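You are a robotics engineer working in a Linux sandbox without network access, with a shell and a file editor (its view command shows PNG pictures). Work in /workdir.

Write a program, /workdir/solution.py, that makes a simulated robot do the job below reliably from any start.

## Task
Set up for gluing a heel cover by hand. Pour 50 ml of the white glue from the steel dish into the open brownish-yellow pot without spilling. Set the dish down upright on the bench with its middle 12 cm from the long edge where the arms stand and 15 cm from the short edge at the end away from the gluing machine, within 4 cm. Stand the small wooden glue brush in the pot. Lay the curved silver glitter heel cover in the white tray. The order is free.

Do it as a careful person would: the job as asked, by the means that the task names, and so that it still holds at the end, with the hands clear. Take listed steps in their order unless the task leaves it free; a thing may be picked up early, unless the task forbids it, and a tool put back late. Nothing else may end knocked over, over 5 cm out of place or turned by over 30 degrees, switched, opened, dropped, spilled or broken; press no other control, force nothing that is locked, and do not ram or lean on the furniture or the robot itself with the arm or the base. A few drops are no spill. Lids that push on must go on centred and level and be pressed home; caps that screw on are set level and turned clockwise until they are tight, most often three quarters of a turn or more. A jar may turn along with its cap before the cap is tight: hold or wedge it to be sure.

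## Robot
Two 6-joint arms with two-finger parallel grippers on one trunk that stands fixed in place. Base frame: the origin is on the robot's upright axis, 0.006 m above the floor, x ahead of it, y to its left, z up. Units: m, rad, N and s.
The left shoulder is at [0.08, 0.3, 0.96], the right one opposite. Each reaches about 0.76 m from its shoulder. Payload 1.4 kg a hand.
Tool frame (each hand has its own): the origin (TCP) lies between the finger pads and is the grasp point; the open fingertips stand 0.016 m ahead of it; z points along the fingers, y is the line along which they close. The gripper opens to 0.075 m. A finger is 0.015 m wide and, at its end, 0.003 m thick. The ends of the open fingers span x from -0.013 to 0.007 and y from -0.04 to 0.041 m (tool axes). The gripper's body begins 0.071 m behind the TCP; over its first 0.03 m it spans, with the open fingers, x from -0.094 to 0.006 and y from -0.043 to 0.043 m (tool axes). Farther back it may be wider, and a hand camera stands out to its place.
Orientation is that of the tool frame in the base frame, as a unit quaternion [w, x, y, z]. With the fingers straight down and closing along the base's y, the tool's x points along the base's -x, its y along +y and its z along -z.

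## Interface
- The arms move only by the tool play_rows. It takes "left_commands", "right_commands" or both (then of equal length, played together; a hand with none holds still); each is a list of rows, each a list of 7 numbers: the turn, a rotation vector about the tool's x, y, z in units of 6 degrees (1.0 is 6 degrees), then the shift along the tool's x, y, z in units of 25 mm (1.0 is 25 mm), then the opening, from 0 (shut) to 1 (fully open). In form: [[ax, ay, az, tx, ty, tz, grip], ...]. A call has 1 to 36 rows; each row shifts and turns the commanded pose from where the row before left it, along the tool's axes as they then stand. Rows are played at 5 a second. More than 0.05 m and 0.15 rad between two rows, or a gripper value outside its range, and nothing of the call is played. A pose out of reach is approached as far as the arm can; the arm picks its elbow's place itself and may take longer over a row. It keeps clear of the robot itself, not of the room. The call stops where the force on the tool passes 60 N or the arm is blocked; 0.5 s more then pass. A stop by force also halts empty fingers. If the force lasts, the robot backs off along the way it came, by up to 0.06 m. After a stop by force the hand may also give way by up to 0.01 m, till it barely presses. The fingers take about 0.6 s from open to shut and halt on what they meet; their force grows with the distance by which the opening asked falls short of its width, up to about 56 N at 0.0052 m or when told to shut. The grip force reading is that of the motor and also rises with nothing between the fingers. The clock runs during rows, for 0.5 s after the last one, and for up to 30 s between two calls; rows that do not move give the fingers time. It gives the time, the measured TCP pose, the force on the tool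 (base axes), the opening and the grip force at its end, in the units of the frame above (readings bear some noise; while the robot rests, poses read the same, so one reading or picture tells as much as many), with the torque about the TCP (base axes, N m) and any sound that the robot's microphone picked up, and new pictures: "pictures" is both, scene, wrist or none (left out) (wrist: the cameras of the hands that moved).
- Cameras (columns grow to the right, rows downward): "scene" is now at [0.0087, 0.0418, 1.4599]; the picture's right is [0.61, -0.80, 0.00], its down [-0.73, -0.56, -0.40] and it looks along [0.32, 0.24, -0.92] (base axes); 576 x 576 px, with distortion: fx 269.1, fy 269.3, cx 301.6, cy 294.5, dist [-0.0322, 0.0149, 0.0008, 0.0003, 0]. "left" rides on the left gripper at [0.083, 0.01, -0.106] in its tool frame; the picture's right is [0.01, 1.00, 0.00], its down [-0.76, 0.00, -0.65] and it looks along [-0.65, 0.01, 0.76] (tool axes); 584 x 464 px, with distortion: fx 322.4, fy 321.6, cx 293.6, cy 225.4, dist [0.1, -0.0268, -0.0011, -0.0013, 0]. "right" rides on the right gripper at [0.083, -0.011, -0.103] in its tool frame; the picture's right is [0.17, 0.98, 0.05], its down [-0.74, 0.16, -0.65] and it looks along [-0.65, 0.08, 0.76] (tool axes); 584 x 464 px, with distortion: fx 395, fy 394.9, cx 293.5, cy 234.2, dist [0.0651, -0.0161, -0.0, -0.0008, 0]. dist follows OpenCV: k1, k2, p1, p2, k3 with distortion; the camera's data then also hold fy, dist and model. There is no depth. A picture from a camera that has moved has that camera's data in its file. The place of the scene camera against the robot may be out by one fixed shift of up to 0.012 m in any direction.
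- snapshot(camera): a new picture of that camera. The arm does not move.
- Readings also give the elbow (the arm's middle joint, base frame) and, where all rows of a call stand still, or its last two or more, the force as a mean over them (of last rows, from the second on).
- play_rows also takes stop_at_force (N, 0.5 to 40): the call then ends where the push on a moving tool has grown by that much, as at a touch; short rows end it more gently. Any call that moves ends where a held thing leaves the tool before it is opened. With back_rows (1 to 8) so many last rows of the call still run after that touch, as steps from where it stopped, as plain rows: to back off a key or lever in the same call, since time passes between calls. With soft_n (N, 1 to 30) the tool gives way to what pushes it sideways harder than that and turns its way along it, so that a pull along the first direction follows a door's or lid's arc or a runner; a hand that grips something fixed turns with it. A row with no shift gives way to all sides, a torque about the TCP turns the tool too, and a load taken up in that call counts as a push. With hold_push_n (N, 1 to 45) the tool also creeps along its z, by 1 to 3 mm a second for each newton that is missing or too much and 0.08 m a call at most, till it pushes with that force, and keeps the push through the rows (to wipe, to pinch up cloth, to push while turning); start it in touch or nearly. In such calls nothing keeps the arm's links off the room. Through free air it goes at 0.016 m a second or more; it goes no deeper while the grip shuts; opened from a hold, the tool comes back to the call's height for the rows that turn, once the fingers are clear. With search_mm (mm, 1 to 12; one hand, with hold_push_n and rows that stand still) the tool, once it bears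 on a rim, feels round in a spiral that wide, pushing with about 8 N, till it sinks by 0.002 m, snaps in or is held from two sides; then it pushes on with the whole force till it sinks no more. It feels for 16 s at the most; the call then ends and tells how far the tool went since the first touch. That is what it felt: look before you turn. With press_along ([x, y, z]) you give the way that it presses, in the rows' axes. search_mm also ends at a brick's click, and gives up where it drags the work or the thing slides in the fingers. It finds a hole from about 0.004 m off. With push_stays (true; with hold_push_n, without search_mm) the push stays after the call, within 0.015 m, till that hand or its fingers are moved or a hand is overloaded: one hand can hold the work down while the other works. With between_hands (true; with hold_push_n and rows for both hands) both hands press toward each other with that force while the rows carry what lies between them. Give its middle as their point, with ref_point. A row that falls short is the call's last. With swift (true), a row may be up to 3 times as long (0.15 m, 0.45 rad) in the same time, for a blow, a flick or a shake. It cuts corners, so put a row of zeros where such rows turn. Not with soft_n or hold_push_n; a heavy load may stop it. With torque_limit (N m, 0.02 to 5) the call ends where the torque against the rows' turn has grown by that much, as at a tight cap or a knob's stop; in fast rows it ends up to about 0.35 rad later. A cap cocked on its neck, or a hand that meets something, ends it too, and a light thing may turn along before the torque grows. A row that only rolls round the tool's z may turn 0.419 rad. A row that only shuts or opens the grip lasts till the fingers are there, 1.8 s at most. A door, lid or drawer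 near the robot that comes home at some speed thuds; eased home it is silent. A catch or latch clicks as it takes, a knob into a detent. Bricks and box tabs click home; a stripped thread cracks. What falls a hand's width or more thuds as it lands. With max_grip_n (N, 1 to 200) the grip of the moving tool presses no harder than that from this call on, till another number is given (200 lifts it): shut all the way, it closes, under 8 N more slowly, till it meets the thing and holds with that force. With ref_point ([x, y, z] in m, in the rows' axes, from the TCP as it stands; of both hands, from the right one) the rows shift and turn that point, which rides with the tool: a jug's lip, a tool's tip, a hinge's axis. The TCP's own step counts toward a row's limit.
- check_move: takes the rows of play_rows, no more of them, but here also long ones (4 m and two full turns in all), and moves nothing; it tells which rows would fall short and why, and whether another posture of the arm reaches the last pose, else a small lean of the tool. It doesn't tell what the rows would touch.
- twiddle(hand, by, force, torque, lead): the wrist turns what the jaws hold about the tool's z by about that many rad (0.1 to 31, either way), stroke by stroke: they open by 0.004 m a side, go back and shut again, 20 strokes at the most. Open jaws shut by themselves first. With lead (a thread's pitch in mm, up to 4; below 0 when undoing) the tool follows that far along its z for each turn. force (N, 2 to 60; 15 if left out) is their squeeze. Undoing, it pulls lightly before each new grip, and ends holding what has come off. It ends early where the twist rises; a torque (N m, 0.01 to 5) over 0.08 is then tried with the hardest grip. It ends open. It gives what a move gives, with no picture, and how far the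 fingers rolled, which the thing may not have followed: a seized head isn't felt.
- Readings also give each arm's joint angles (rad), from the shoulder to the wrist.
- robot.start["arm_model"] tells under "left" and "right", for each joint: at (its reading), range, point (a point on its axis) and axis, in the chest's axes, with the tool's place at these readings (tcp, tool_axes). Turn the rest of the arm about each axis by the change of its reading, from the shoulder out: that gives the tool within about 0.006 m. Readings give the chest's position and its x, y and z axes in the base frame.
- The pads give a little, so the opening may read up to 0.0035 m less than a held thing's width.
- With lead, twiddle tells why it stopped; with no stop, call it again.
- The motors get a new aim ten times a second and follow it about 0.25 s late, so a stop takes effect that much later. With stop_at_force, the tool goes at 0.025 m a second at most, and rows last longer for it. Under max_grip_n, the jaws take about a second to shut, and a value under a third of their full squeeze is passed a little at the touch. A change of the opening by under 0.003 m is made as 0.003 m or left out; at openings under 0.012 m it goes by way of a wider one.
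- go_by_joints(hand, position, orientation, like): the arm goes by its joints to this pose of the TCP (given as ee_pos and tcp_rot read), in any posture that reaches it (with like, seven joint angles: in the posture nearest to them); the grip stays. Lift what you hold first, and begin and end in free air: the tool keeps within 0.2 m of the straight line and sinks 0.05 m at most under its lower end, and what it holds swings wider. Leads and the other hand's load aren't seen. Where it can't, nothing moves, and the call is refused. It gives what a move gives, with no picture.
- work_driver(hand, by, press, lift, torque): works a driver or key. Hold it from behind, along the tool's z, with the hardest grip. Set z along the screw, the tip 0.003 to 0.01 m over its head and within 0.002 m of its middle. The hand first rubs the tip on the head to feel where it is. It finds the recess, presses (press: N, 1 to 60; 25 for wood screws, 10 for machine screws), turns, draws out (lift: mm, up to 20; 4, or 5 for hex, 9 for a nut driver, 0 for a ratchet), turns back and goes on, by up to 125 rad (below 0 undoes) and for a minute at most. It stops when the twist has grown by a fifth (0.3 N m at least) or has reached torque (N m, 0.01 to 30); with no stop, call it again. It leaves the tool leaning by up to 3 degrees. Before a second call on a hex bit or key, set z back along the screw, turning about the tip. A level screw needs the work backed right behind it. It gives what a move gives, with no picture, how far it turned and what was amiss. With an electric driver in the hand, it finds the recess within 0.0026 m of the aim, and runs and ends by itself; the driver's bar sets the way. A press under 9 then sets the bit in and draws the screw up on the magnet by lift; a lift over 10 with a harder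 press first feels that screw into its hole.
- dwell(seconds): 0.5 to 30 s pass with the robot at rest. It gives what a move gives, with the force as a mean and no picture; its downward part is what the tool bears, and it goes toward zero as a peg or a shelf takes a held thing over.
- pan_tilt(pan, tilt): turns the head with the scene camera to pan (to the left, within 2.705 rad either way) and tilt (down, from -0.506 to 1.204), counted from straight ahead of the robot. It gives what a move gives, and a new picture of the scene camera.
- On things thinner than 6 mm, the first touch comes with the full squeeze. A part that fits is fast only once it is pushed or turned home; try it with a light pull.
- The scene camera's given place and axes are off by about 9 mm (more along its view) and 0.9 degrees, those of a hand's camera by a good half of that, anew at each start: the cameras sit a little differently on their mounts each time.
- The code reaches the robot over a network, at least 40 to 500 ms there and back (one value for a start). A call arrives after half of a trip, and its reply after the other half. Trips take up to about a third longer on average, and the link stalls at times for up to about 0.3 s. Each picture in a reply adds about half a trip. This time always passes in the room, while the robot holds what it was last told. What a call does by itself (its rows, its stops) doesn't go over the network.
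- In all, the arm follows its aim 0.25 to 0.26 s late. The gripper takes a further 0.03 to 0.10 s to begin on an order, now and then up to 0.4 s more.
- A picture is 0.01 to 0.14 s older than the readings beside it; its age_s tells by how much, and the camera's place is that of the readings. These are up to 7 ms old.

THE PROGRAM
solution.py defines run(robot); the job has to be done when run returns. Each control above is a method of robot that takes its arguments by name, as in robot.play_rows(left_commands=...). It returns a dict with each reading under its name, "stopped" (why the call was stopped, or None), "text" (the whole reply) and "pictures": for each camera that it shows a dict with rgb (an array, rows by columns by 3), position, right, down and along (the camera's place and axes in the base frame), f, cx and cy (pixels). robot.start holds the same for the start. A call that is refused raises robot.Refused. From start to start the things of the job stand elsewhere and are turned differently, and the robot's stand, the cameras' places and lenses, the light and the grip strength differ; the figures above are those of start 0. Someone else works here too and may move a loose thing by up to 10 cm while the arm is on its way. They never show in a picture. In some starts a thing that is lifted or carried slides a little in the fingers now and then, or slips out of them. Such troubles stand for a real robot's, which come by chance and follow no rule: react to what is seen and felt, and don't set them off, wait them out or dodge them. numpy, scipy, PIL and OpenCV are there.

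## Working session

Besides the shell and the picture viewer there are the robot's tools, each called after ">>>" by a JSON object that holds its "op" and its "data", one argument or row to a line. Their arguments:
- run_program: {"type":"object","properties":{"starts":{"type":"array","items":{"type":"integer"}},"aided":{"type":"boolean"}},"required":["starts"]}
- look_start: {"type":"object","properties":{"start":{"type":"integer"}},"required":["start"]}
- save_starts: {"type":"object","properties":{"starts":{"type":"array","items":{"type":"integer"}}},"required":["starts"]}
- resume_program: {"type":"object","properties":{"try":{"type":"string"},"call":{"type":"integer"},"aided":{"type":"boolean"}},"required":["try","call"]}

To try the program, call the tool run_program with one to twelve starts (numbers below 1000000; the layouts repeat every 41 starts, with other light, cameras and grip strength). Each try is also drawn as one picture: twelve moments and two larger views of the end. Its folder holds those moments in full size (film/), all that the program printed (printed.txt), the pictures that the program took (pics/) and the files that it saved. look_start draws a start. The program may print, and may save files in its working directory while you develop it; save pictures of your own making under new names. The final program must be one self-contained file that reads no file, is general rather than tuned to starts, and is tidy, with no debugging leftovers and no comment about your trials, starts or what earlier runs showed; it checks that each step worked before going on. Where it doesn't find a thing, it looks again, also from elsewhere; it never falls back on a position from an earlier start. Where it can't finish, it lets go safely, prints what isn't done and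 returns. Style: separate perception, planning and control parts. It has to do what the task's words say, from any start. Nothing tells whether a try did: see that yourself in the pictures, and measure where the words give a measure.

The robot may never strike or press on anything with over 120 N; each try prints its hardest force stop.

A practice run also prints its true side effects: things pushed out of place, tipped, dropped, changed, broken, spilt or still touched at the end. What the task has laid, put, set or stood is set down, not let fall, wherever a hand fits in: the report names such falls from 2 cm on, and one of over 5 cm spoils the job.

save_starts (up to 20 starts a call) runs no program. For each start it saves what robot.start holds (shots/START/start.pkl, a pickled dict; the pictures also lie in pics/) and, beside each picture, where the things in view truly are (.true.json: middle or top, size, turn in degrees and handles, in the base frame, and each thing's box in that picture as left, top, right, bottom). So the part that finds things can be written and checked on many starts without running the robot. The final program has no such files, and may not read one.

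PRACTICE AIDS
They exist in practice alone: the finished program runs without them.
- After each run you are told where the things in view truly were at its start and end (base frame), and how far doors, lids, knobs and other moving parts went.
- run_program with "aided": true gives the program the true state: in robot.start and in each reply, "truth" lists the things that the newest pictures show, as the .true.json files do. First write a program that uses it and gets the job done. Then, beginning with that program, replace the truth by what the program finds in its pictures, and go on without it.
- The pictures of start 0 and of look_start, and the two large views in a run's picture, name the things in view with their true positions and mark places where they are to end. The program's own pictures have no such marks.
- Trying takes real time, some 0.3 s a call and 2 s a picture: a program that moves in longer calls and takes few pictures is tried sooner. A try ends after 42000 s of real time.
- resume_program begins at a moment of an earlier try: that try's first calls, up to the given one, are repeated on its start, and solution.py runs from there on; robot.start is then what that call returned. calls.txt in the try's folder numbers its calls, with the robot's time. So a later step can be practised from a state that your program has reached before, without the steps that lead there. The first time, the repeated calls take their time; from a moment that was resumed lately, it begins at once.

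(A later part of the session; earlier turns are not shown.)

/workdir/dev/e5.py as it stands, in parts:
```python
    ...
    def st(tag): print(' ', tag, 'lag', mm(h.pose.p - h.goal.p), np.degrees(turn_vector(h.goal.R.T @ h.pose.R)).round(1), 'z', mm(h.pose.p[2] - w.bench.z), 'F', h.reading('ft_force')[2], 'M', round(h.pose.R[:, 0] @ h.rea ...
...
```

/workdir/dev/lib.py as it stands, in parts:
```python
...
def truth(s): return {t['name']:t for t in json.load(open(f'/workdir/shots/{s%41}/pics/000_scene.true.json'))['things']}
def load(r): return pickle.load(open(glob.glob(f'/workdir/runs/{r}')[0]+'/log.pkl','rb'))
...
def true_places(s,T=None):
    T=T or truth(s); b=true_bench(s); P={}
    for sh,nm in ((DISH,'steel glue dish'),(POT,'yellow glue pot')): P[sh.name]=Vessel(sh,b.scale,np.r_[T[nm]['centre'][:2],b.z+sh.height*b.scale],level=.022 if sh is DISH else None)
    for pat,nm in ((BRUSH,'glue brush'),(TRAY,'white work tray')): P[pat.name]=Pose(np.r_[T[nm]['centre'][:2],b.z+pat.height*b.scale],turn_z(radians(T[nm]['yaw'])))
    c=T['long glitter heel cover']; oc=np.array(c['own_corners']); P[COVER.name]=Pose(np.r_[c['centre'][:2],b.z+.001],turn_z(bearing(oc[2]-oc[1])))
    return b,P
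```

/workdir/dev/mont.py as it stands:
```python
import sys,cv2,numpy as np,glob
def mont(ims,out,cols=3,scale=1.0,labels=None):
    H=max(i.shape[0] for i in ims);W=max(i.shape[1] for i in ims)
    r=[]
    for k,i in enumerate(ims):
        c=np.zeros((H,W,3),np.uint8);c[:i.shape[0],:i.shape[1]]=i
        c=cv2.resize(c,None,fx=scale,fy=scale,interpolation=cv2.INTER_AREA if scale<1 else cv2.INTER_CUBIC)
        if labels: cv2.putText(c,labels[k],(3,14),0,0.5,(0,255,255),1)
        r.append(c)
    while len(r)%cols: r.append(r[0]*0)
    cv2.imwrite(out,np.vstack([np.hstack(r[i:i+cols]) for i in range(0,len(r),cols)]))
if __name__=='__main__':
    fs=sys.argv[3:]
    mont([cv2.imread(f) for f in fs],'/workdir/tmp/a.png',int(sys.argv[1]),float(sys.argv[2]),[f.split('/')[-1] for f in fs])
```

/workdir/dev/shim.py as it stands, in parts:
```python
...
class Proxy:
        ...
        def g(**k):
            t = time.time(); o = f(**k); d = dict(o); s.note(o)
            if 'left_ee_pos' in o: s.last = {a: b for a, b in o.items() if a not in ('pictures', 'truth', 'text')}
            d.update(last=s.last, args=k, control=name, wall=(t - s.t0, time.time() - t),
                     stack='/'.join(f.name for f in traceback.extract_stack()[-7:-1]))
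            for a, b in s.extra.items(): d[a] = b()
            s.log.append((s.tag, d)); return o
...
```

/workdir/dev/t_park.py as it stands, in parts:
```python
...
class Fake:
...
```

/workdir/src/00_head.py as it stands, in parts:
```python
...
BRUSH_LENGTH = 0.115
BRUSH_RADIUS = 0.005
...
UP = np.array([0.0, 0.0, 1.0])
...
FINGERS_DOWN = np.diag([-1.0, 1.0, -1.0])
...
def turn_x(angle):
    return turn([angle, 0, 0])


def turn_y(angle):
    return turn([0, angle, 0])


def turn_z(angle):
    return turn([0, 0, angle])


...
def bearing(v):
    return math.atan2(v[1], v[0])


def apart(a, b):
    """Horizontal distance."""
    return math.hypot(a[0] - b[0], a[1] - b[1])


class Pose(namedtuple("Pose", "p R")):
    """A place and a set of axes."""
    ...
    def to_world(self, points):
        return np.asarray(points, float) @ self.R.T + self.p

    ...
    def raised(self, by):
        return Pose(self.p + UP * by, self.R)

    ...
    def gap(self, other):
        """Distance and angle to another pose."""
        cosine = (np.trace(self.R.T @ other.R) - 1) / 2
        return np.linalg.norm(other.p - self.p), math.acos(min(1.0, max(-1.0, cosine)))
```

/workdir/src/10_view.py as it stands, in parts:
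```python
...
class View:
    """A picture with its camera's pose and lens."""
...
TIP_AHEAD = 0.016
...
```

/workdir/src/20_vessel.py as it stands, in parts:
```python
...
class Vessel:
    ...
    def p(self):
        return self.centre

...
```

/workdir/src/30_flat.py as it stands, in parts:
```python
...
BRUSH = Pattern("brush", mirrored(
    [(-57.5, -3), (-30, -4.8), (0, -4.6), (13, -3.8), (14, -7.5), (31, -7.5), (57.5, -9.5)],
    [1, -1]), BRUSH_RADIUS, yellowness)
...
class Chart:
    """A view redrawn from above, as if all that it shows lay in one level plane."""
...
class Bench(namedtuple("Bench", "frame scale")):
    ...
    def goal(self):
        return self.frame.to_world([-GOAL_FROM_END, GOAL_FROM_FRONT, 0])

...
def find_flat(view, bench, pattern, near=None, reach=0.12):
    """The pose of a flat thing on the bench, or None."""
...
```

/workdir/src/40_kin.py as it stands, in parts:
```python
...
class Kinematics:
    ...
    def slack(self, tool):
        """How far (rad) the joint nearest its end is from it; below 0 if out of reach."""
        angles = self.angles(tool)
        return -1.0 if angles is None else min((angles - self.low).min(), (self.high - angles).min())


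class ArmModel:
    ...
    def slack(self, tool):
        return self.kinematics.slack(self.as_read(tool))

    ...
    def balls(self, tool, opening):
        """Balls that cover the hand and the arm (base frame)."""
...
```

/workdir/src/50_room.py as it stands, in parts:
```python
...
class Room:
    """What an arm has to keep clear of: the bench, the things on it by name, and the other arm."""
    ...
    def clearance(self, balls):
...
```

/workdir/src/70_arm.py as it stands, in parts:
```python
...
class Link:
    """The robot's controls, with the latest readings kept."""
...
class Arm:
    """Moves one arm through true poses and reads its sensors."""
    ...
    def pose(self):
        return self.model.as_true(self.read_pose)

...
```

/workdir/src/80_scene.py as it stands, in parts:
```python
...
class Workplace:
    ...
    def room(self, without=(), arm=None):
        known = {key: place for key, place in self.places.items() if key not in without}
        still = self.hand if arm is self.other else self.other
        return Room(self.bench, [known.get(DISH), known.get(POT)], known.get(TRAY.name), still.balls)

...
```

View /workdir/tmp/a.png

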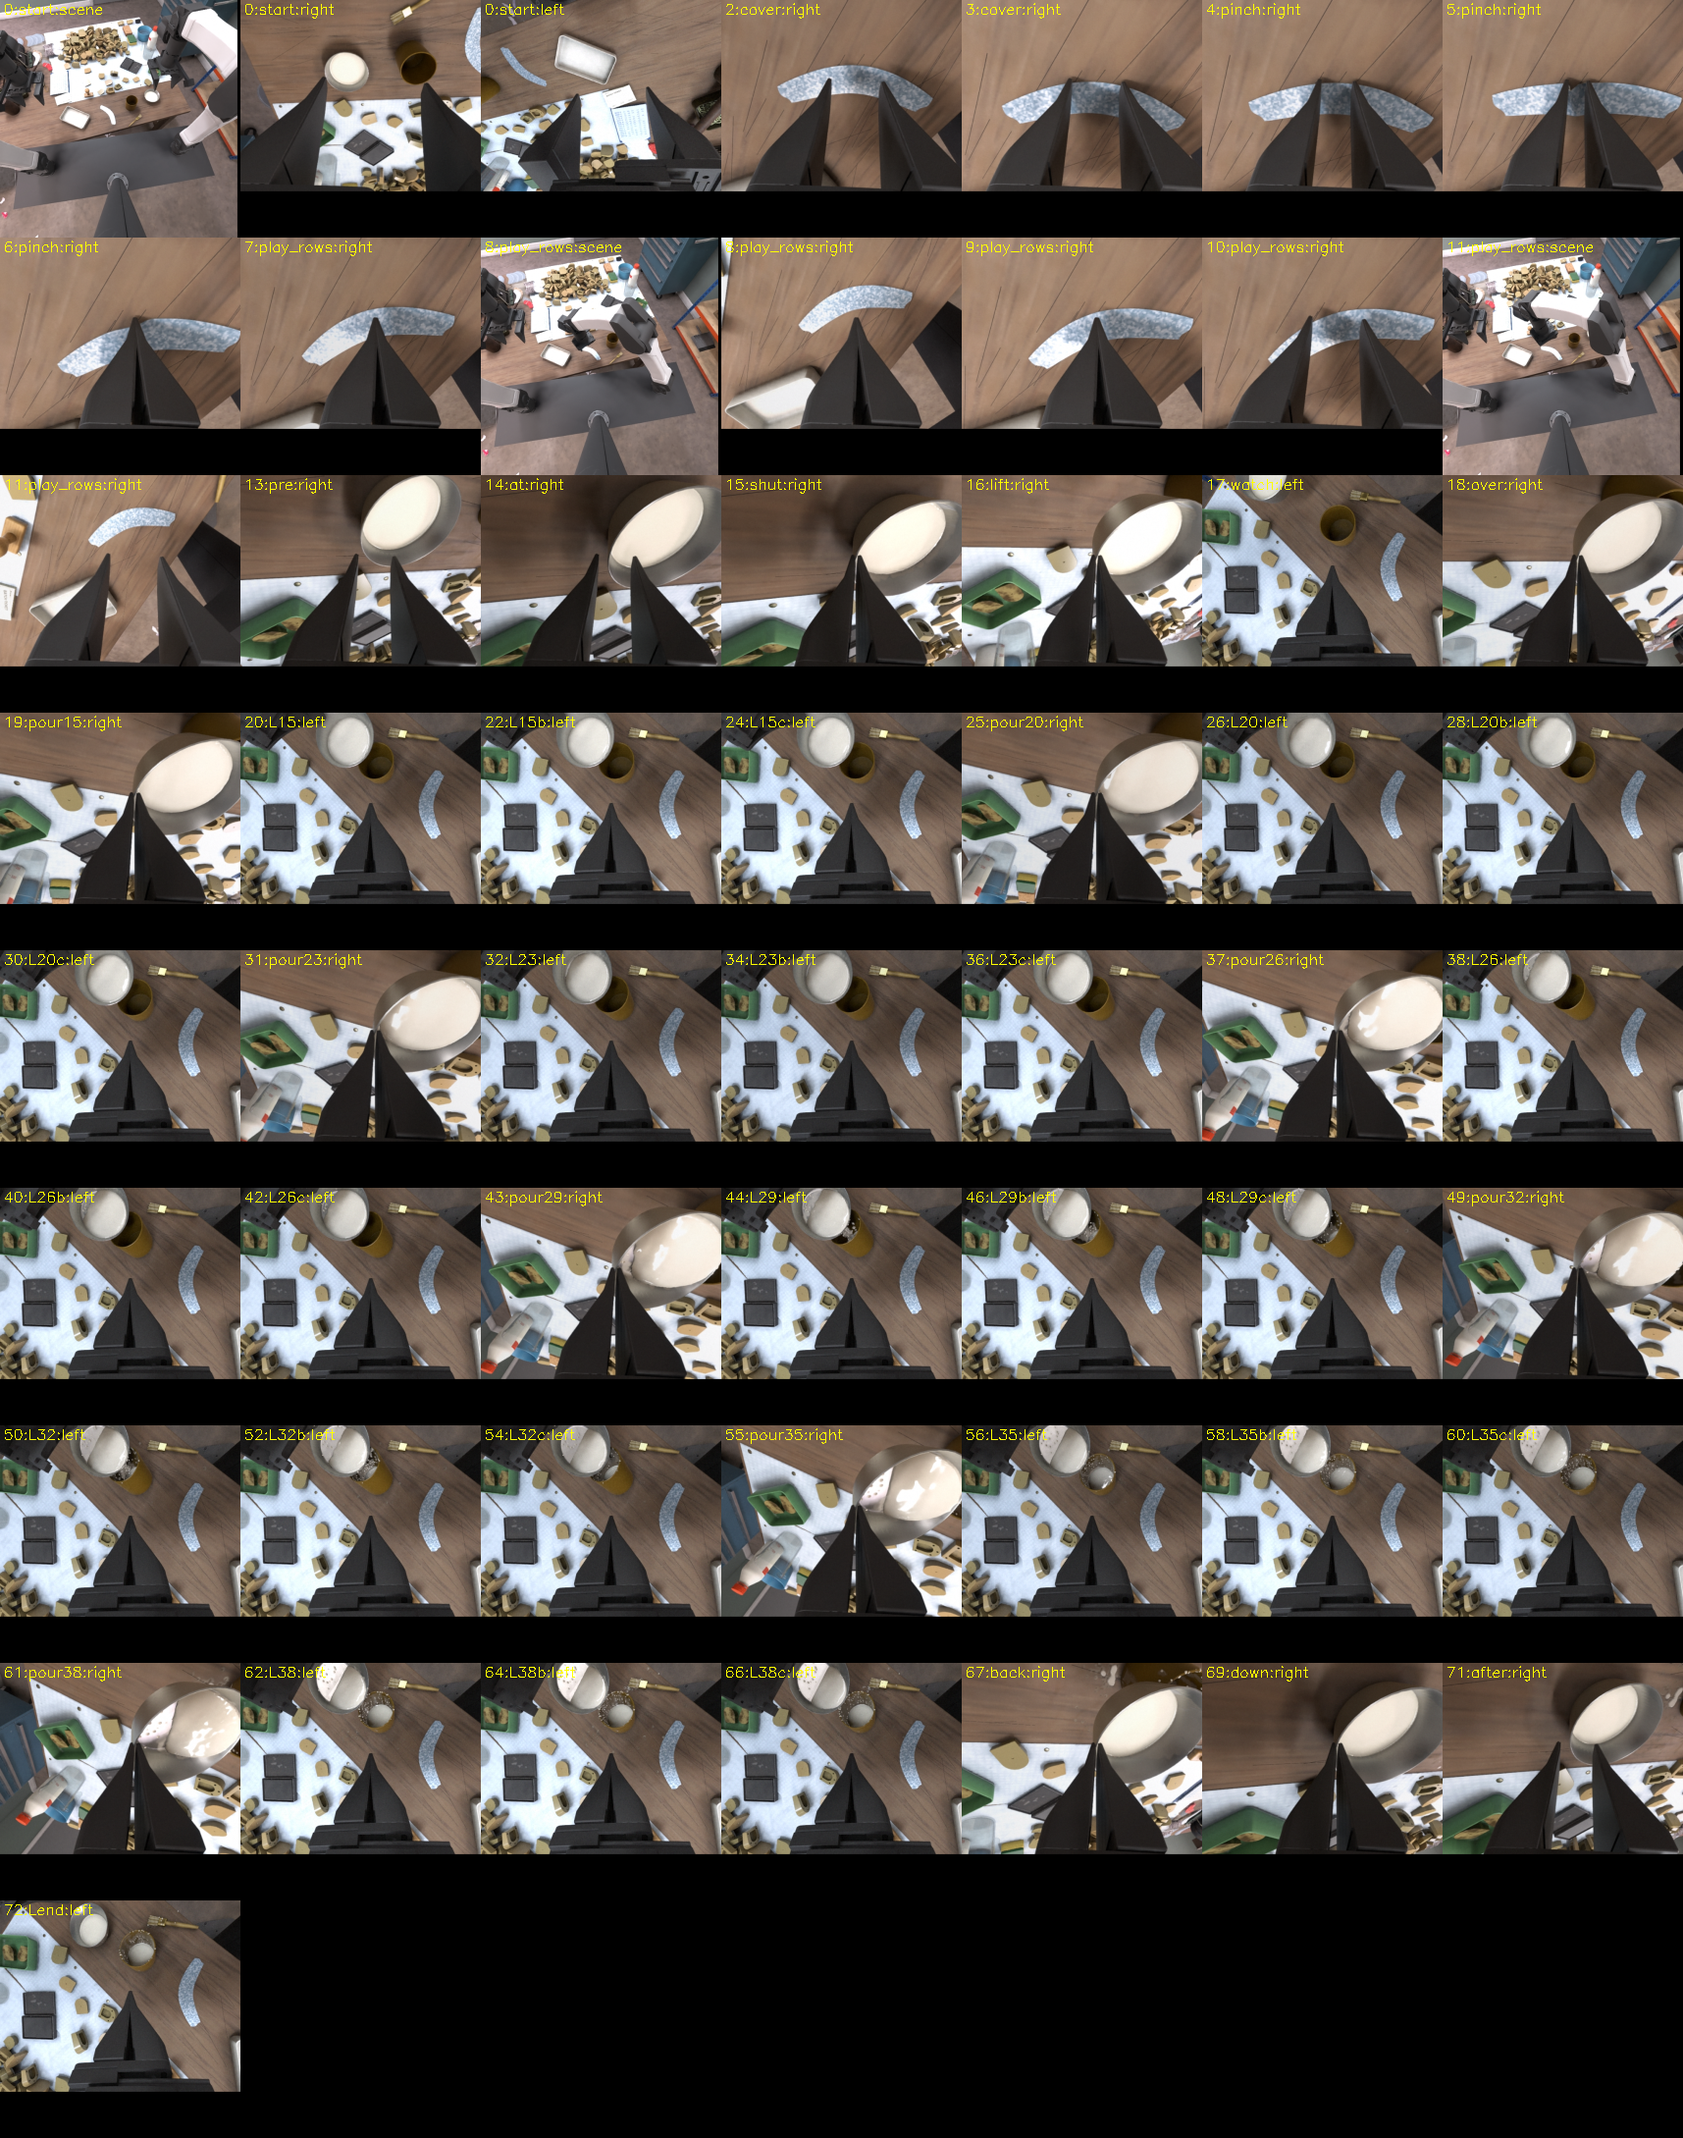

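View /workdir/tmp/b.png

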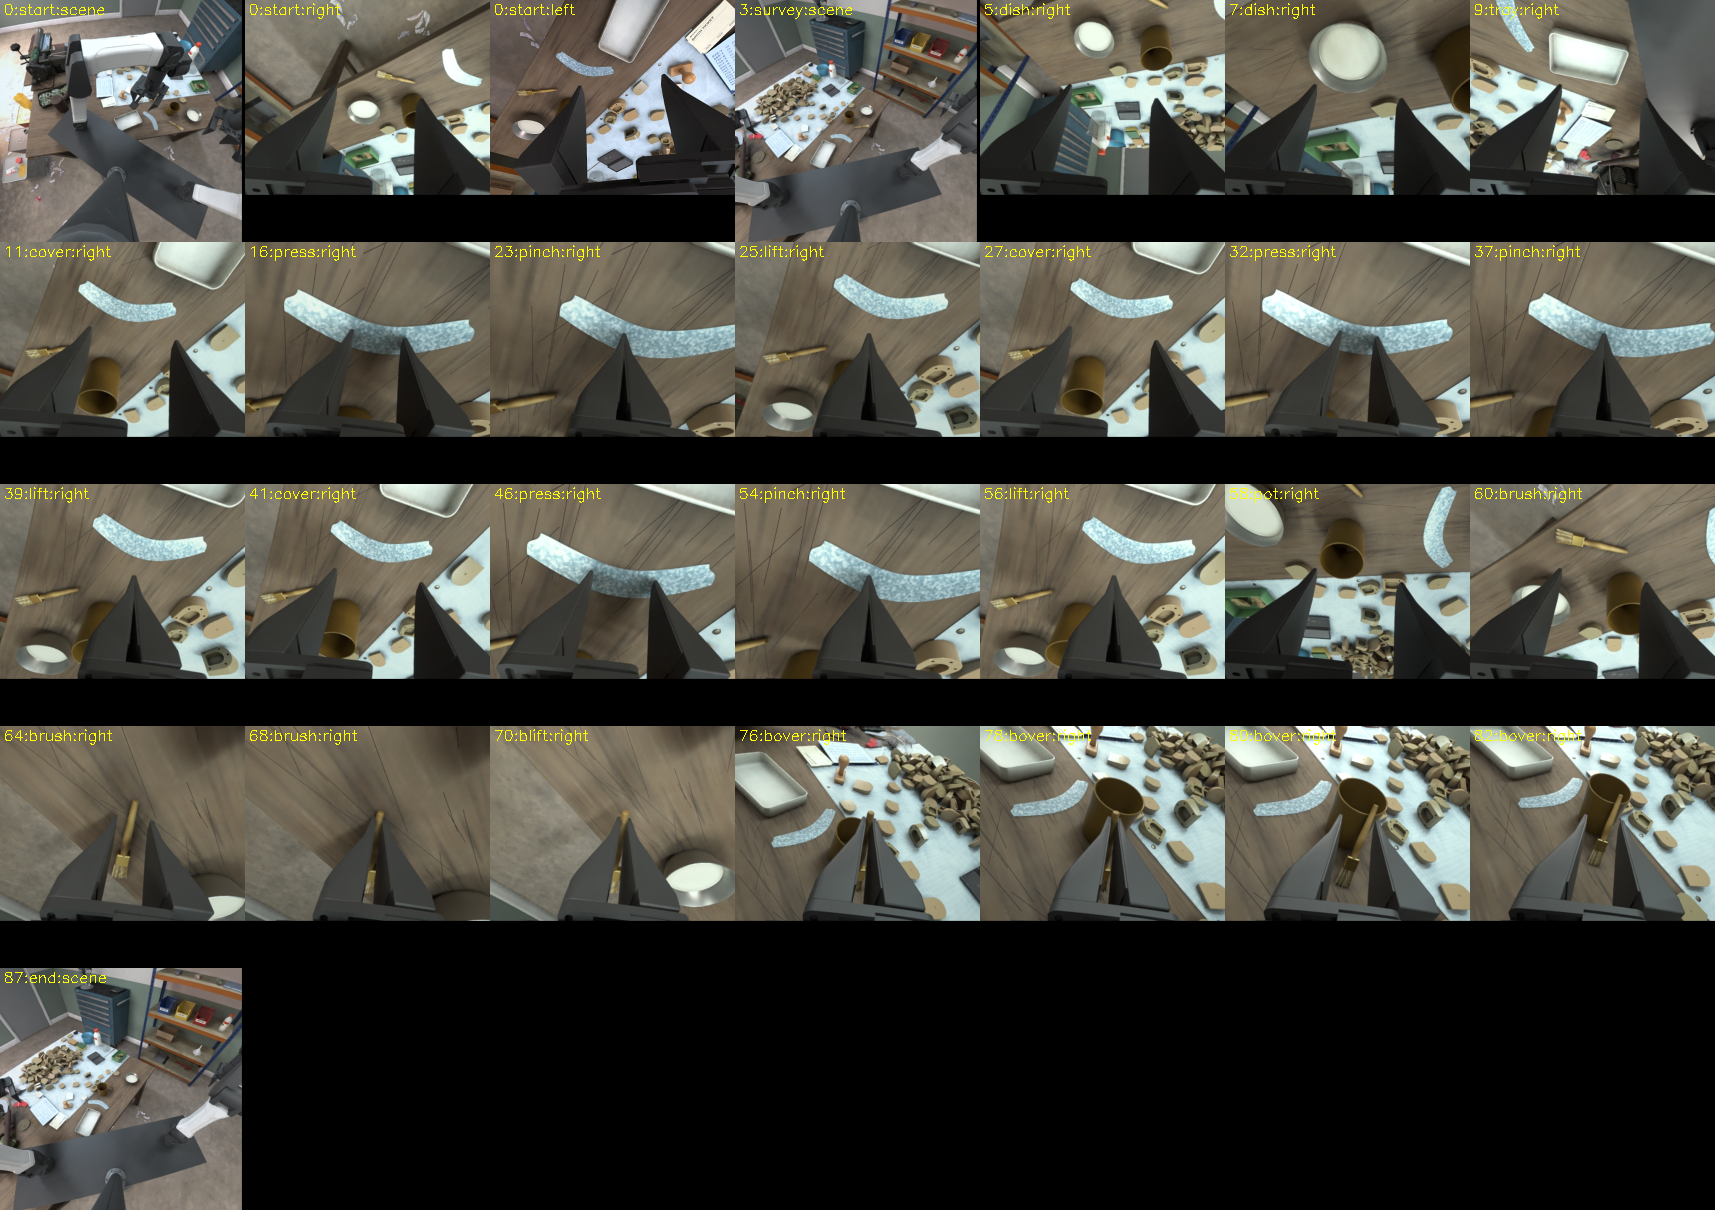

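```bash
cd /workdir/dev && cat > t_x.py <<'E'
from lib import *
from t_park import Fake
for s in [7,16,29,14,30,28,2,10,22,26]:
    b,P=true_places(s); T=truth(s)
    print(s,'z',round(b.z,3),{k:(v.p[:2].round(3).tolist(), int(np.degrees(bearing(v.R[:,0]))) if isinstance(v,Pose) else '') for k,v in P.items()},'goal',b.goal[:2])
ims=[cv2.imread(f'../shots/{s}/pics/000_scene.png') for s in [7,16,29,2,10,22,26,28,30]]
ims=[pickle.load(open(f'../shots/{s}/start.pkl','rb'))['pictures']['scene']['rgb'][...,::-1] for s in [7,16,29,2,10,22,26,28,30]]
mont(ims,'/workdir/tmp/a.png',3,1,[str(s) for s in [7,16,29,2,10,22,26,28,30]])
r=Fake(pickle.load(open(f'../shots/7/start.pkl','rb'))); link=Link(r); h=Arm(link,'right').model
k=h.kinematics; print(k.base,k.lengths,k.wrist,k.low,k.high)
E
python t_x.py
```

```text
7 z 0.774 {'dish': ([0.612, -0.222], ''), 'pot': ([0.565, -0.107], ''), 'brush': ([0.462, -0.156], 18), 'tray': ([0.236, 0.118], -79), 'heel cover': ([0.422, -0.068], -117)} goal [ 0.6898 -0.3851]
16 z 0.76 {'dish': ([0.654, -0.255], ''), 'pot': ([0.499, -0.097], ''), 'brush': ([0.594, -0.182], 46), 'tray': ([0.218, 0.124], -46), 'heel cover': ([0.4, -0.051], -113)} goal [ 0.6805 -0.3355]
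29 z 0.734 {'dish': ([0.605, -0.14], ''), 'pot': ([0.423, -0.092], ''), 'brush': ([0.536, -0.217], -76), 'tray': ([0.192, 0.103], 139), 'heel cover': ([0.362, -0.003], -110)} goal [ 0.6538 -0.2566]
14 z 0.751 {'dish': ([0.65, -0.163], ''), 'pot': ([0.534, -0.054], ''), 'brush': ([0.551, -0.23], 178), 'tray': ([0.237, 0.119], 66), 'heel cover': ([0.385, -0.008], -107)} goal [ 0.6979 -0.2552]
30 z 0.758 {'dish': ([0.577, -0.248], ''), 'pot': ([0.507, -0.035], ''), 'brush': ([0.539, -0.127], -133), 'tray': ([0.244, 0.09], -106), 'heel cover': ([0.357, -0.002], -108)} goal [ 0.6666 -0.2547]
28 z 0.718 {'dish': ([0.419, -0.294], ''), 'pot': ([0.377, -0.148], ''), 'brush': ([0.273, -0.156], -55), 'tray': ([0.343, 0.21], 58), 'heel cover': ([0.343, 0.001], -152)} goal [ 0.3913 -0.38  ]
2 z 0.754 {'dish': ([0.608, -0.233], ''), 'pot': ([0.523, -0.073], ''), 'brush': ([0.404, -0.115], -112), 'tray': ([0.281, 0.089], -20), 'heel cover': ([0.396, -0.009], -111)} goal [ 0.6911 -0.2776]
10 z 0.734 {'dish': ([0.631, -0.242], ''), 'pot': ([0.562, -0.132], ''), 'brush': ([0.435, -0.171], -140), 'tray': ([0.291, 0.039], 80), 'heel cover': ([0.418, -0.058], -118)} goal [ 0.6684 -0.3592]
22 z 0.75 {'dish': ([0.402, -0.297], ''), 'pot': ([0.378, -0.191], ''), 'brush': ([0.274, -0.315], 36), 'tray': ([0.292, 0.231], -147), 'heel cover': ([0.318, -0.024], -153)} goal [ 0.3499 -0.4229]
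26 z 0.755 {'dish': ([0.66, -0.123], ''), 'pot': ([0.531, -0.036], ''), 'brush': ([0.556, -0.202], -176), 'tray': ([0.236, 0.244], -123), 'heel cover': ([0.412, 0.029], -112)} goal [ 0.7032 -0.2598]
[ 0.06   -0.3001  0.96  ] [0.020000000000000004, np.float64(0.264036986045516), np.float64(0.2522286660948751), np.float64(0.07396344058584695)] [-0.044   0.     -0.1664] [-2.5829 -1.5358  0.2    -1.2959 -1.5359 -2.0595] [3.0196 2.0595 2.8143 1.7759 1.5359 2.0595]
```

View /workdir/tmp/a.png

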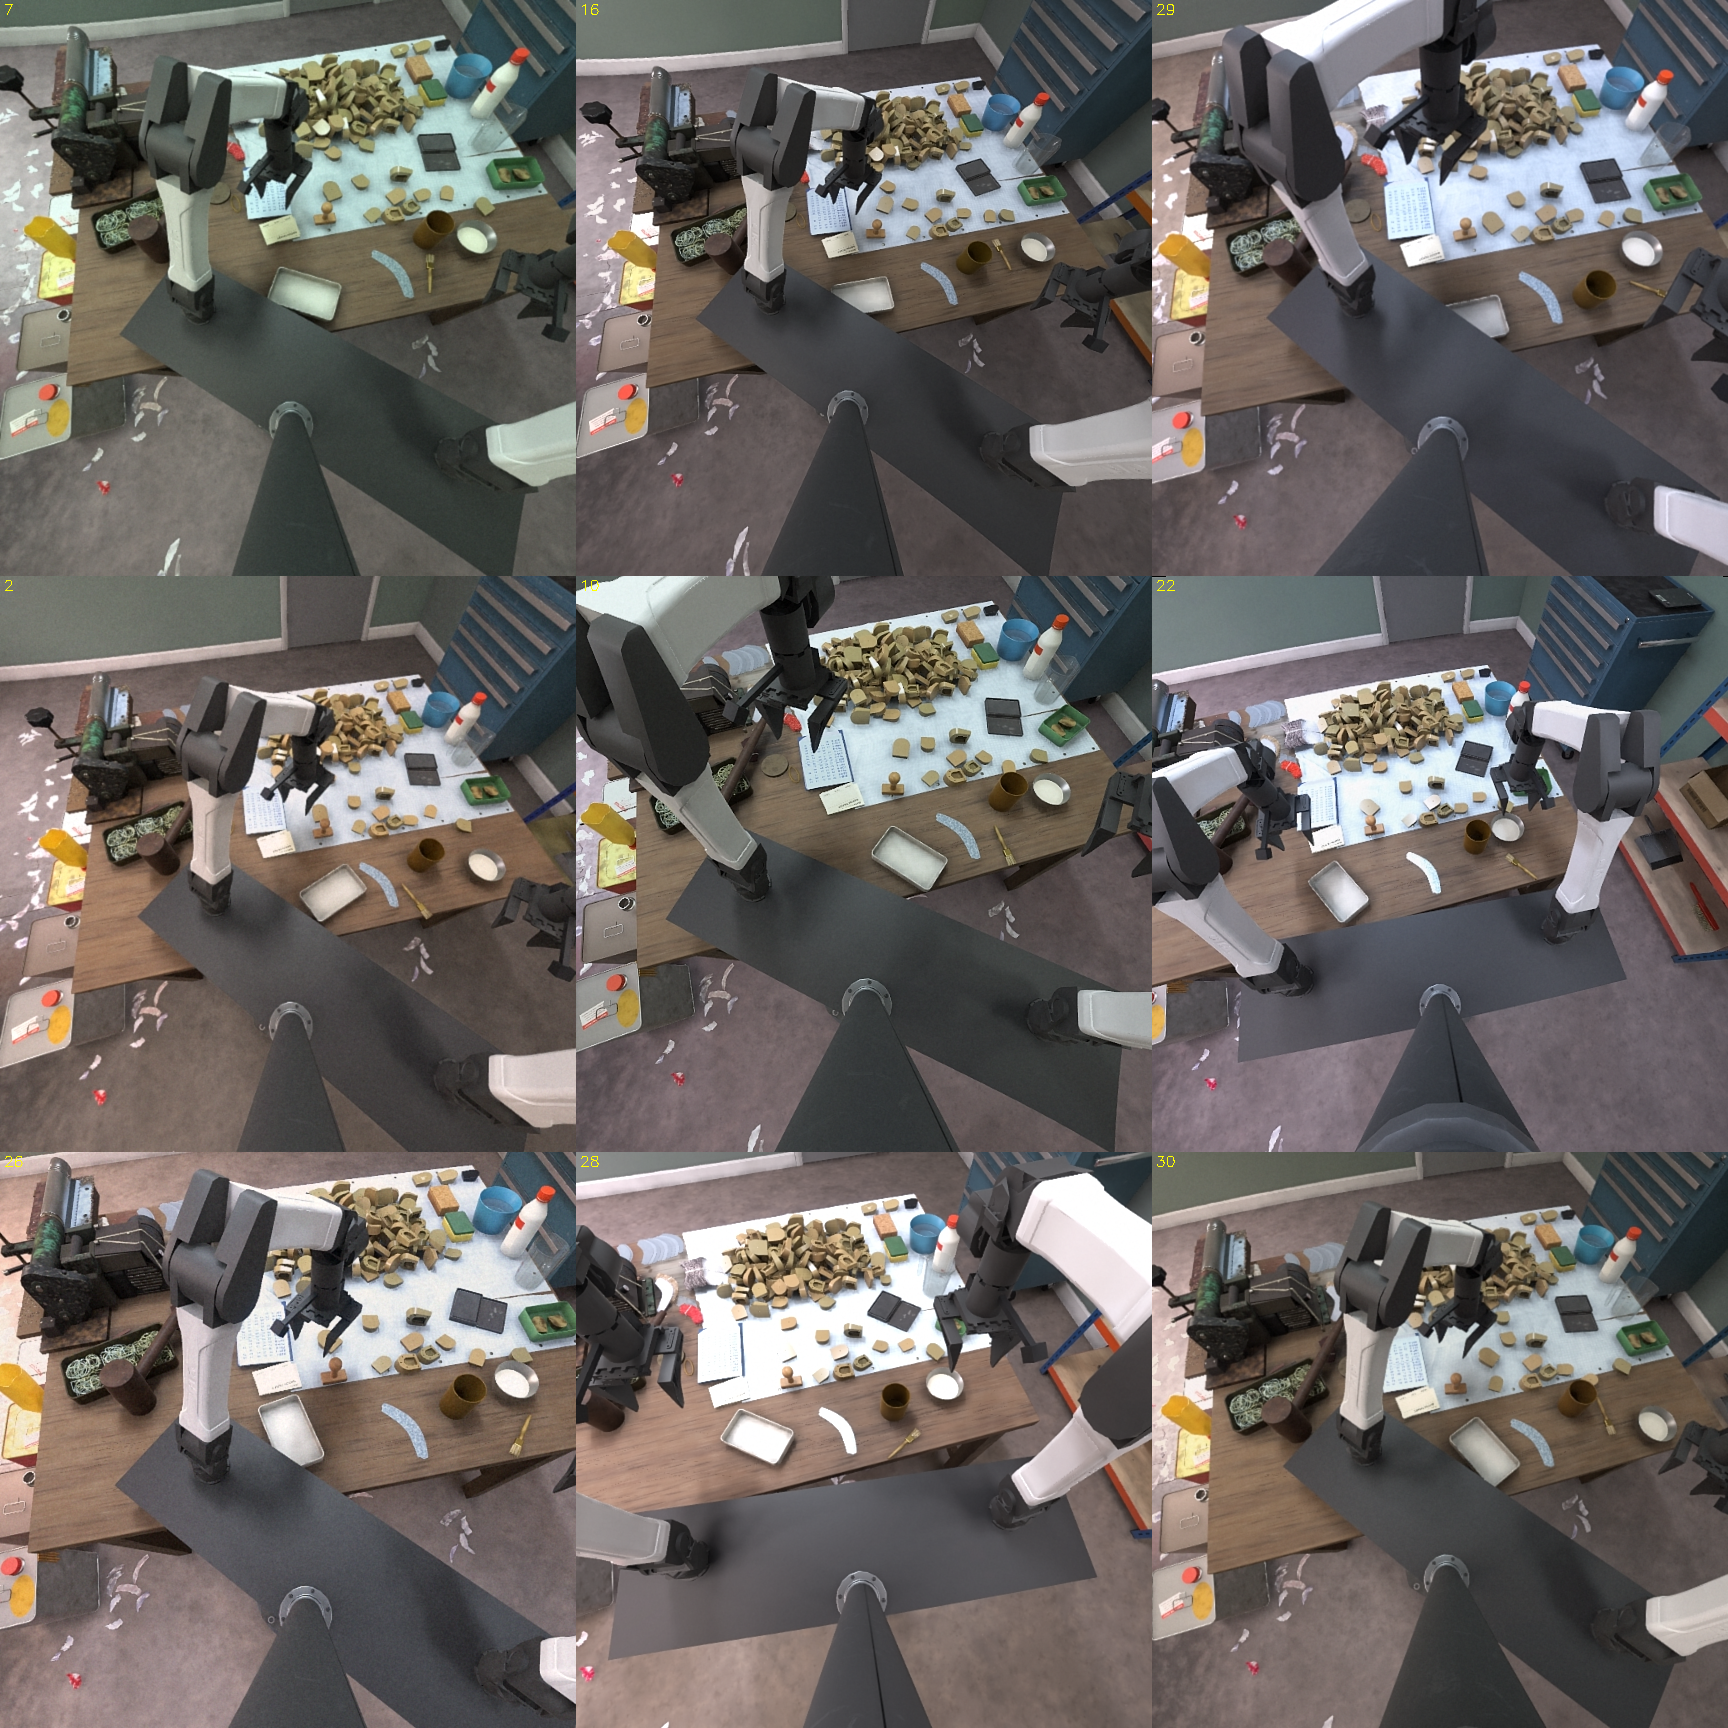

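```bash
cd /workdir/dev && ls ../runs/008_start2/film; cat > t_x.py <<'E'
from lib import *
# plate edge from head pictures at assumed z
for z in (.88,.893,.90):
  R=[]
  for s in range(40):
    v=View(pickle.load(open(f'../shots/{s}/start.pkl','rb'))['pictures']['scene'])
    c=Chart(v,Pose(UP*z,np.eye(3)),(.10,.22),(.05,.2),.001); g=np.diff(c.tone[...,0].mean(0)); e=c.x[0][g.argmax()]
    c=Chart(v,Pose(UP*z,np.eye(3)),(-.12,.0),(.2,.33),.001); g=np.diff(c.tone[...,0].mean(0)); e2=c.x[0][g.argmin()]
    c=Chart(v,Pose(UP*z,np.eye(3)),(-.04,.01),(.33,.47),.001); g=np.diff(c.tone[...,0].mean(1)); e3=c.y[:,0][g.argmax()]
    R.append((e,e2,e3,v.pose.p[2]))
  print(z,np.median(R,0),np.std(R,0))
E
python t_x.py
```

```text
00_0s.png
01_7s.png
02_20s.png
03_27s.png
04_32s.png
05_37s.png
06_49s.png
07_53s.png
08_59s.png
09_64s.png
10_73s.png
11_73s.png
0.88 [ 0.174  -0.0995  0.4195  1.4571] [0.0179 0.0197 0.0145 0.003 ]
0.893 [ 0.17   -0.0945  0.4105  1.4571] [0.0186 0.0191 0.0143 0.003 ]
0.9 [ 0.168  -0.0915  0.406   1.4571] [0.0201 0.0191 0.0142 0.003 ]
```

View /workdir/runs/008_start2/film.png

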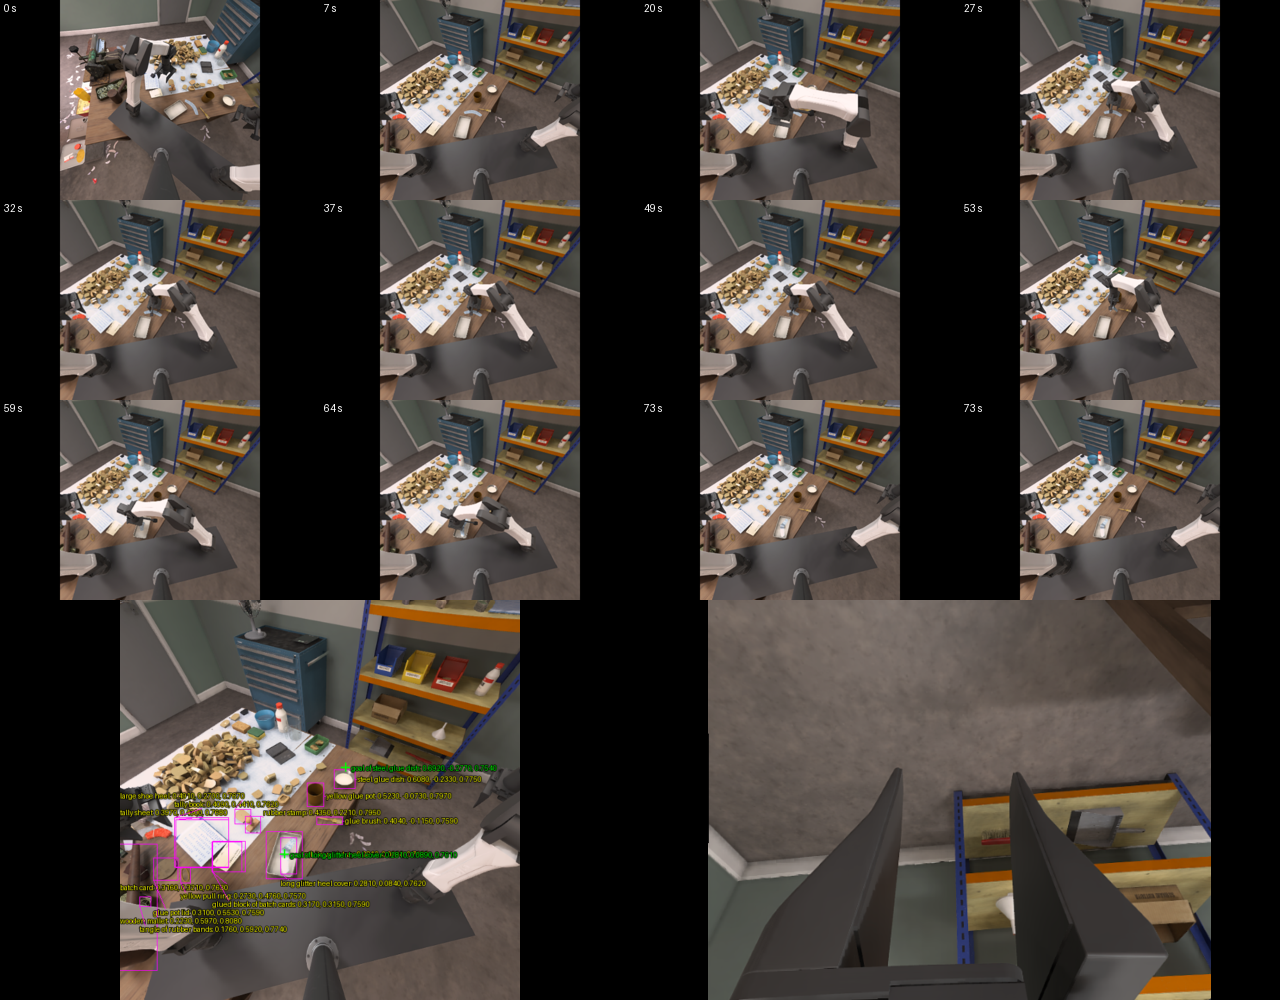

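```bash
cd /workdir/dev && cat > t_x.py <<'E'
from lib import *
from t_park import Fake
# head direction of the brush from pictures
for s in range(40):
    b,P=true_places(s); st=pickle.load(open(f'../shots/{s}/start.pkl','rb')); out=[]
    for c in ('scene','right','left'):
        v=View(st['pictures'][c]); f=find_flat(v,b,BRUSH,P['brush'].p,.03)
        if f and apart(f.pose.p,P['brush'].p)<.05: out.append((c,int(np.degrees(f.pose.gap(P['brush'])[1])),round(f.score,2)))
    print(s,out)
for s in [2,26,30]:
    r=Fake(pickle.load(open(f'../shots/{s}/start.pkl','rb'))); link=Link(r); model=Arm(link,'right').model
    b,P=true_places(s); brush=P.pop('brush'); P.pop('dish'); room=Room(b,P,np.array([[5,5,5,.1]]))
    hold = brush.to_world([BRUSH_HOLD - BRUSH_LENGTH * room.bench.scale / 2, 0, -BRUSH_RADIUS])
    for flip, slant, lean in itertools.product((0, math.pi), np.arange(-1, 5) * 0.2, (0,)):
        axes = brush.R @ turn_x(lean) @ turn_y(-slant) @ turn_z(flip) @ FINGERS_DOWN
        grasp = Pose(hold - axes @ [0.001 - 0.006 * axes[2, 0], 0, TIP_AHEAD], axes)
        print(s,round(flip),round(slant,1),np.array([model.slack(grasp.raised(z)) for z in (-.015,0,.04,.1)]),round(room.clearance(model.balls(grasp,BRUSH_OPENING)),3))
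E
python t_x.py
```

```text
0 [('scene', 1, np.float64(0.71)), ('right', 2, np.float64(0.59))]
1 [('scene', 0, np.float64(0.68)), ('right', 2, np.float64(0.77)), ('left', 0, np.float64(0.78))]
2 [('scene', 2, np.float64(0.66))]
3 [('scene', 2, np.float64(0.68)), ('right', 9, np.float64(0.42))]
4 [('scene', 0, np.float64(0.7)), ('right', 4, np.float64(0.65))]
5 [('scene', 0, np.float64(0.71))]
6 [('scene', 1, np.float64(0.66)), ('right', 1, np.float64(0.7))]
7 [('scene', 0, np.float64(0.71)), ('right', 1, np.float64(0.8))]
8 [('scene', 1, np.float64(0.71)), ('right', 2, np.float64(0.76))]
9 [('scene', 1, np.float64(0.7)), ('right', 1, np.float64(0.45)), ('left', 0, np.float64(0.77))]
10 [('scene', 0, np.float64(0.68)), ('right', 1, np.float64(0.78))]
11 [('scene', 0, np.float64(0.74))]
12 [('scene', 0, np.float64(0.74)), ('right', 2, np.float64(0.71))]
13 [('scene', 1, np.float64(0.68)), ('right', 2, np.float64(0.76)), ('left', 4, np.float64(0.65))]
14 [('scene', 0, np.float64(0.74)), ('right', 1, np.float64(0.79))]
15 [('scene', 4, np.float64(0.63)), ('right', 0, np.float64(0.75)), ('left', 2, np.float64(0.77))]
16 [('scene', 0, np.float64(0.64))]
17 [('scene', 0, np.float64(0.63)), ('right', 1, np.float64(0.37))]
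18 [('scene', 2, np.float64(0.69)), ('right', 3, np.float64(0.73))]
19 [('scene', 1, np.float64(0.63)), ('right', 8, np.float64(0.69))]
20 [('right', 1, np.float64(0.68))]
21 [('scene', 0, np.float64(0.63)), ('right', 2, np.float64(0.76))]
22 [('scene', 1, np.float64(0.69))]
23 [('scene', 0, np.float64(0.72)), ('right', 3, np.float64(0.34))]
24 [('scene', 1, np.float64(0.7)), ('right', 3, np.float64(0.73))]
25 [('scene', 1, np.float64(0.71)), ('right', 0, np.float64(0.66))]
26 [('scene', 1, np.float64(0.75)), ('right', 175, np.float64(0.7))]
27 [('scene', 0, np.float64(0.68)), ('right', 0, np.float64(0.49))]
28 [('scene', 1, np.float64(0.71)), ('right', 1, np.float64(0.58))]
29 [('scene', 0, np.float64(0.63)), ('right', 1, np.float64(0.7))]
30 [('scene', 1, np.float64(0.58)), ('right', 169, np.float64(0.39))]
31 [('scene', 0, np.float64(0.75)), ('right', 3, np.float64(0.66))]
32 [('scene', 0, np.float64(0.72)), ('right', 1, np.float64(0.79))]
33 [('scene', 1, np.float64(0.75)), ('right', 2, np.float64(0.53))]
34 [('scene', 0, np.float64(0.75))]
35 [('scene', 1, np.float64(0.75)), ('right', 1, np.float64(0.69))]
36 [('scene', 1, np.float64(0.74))]
37 [('scene', 0, np.float64(0.69))]
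38 [('scene', 0, np.float64(0.67)), ('right', 142, np.float64(0.43))]
39 [('scene', 0, np.float64(0.7)), ('right', 4, np.float64(0.77)), ('left', 1, np.float64(0.81))]
2 0 -0.2 [-0.3323 -0.3323 -0.3323 -0.3323] 0.024
2 0 0.0 [-0.3829 -0.3829 -0.3829 -0.3829] 0.028
2 0 0.2 [-0.4482 -0.4482 -0.4482 -0.4482] 0.022
2 0 0.4 [-0.5252 -0.5252 -0.5252 -0.5252] 0.014
2 0 0.6 [-0.6113 -0.6113 -0.6113 -0.6113] 0.011
2 0 0.8 [-1. -1. -1. -1.] -0.017
2 3 -0.2 [0.9694 0.9267 0.8058 0.6074] 0.009
2 3 0.0 [0.6817 0.6423 0.5287 0.3338] 0.006
2 3 0.2 [0.3576 0.3214 0.2119 0.0019] 0.005
2 3 0.4 [-1. -1. -1. -1.] 0.007
2 3 0.6 [-1. -1. -1. -1.] 0.005
2 3 0.8 [-1. -1. -1. -1.] -0.007
26 0 -0.2 [-0.95 -0.95 -0.95 -0.95] 0.025
26 0 0.0 [-0.9564 -0.9564 -0.9564 -0.9564] 0.028
26 0 0.2 [-1. -1. -1. -1.] 0.03
26 0 0.4 [-1. -1. -1. -1.] 0.032
26 0 0.6 [-1. -1. -1. -1.] 0.023
26 0 0.8 [-1. -1. -1. -1.] 0.002
26 3 -0.2 [-1. -1. -1. -1.] 0.03
26 3 0.0 [-1. -1. -1. -1.] 0.028
26 3 0.2 [-1. -1. -1. -1.] 0.025
26 3 0.4 [-1. -1. -1. -1.] 0.02
26 3 0.6 [-1. -1. -1. -1.] 0.014
26 3 0.8 [-1. -1. -1. -1.] -0.003
30 0 -0.2 [-0.5807 -0.5807 -0.5807 -0.5807] 0.013
30 0 0.0 [-0.6051 -0.6051 -0.6051 -0.6051] 0.008
30 0 0.2 [-1. -1. -1. -1.] 0.001
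30 0 0.4 [-1. -1. -1. -1.] -0.003
30 0 0.6 [-1. -1. -1. -1.] -0.003
30 0 0.8 [-1. -1. -1. -1.] -0.023
30 3 -0.2 [-1. -1. -1. -1.] -0.001
30 3 0.0 [-1. -1. -1. -1.] 0.004
30 3 0.2 [-1. -1. -1. -1.] 0.01
30 3 0.4 [-1. -1. -1. -1.] 0.005
30 3 0.6 [-1. -1. -1. -1.] -0.006
30 3 0.8 [-1. -1. -1. -1.] -0.028
```

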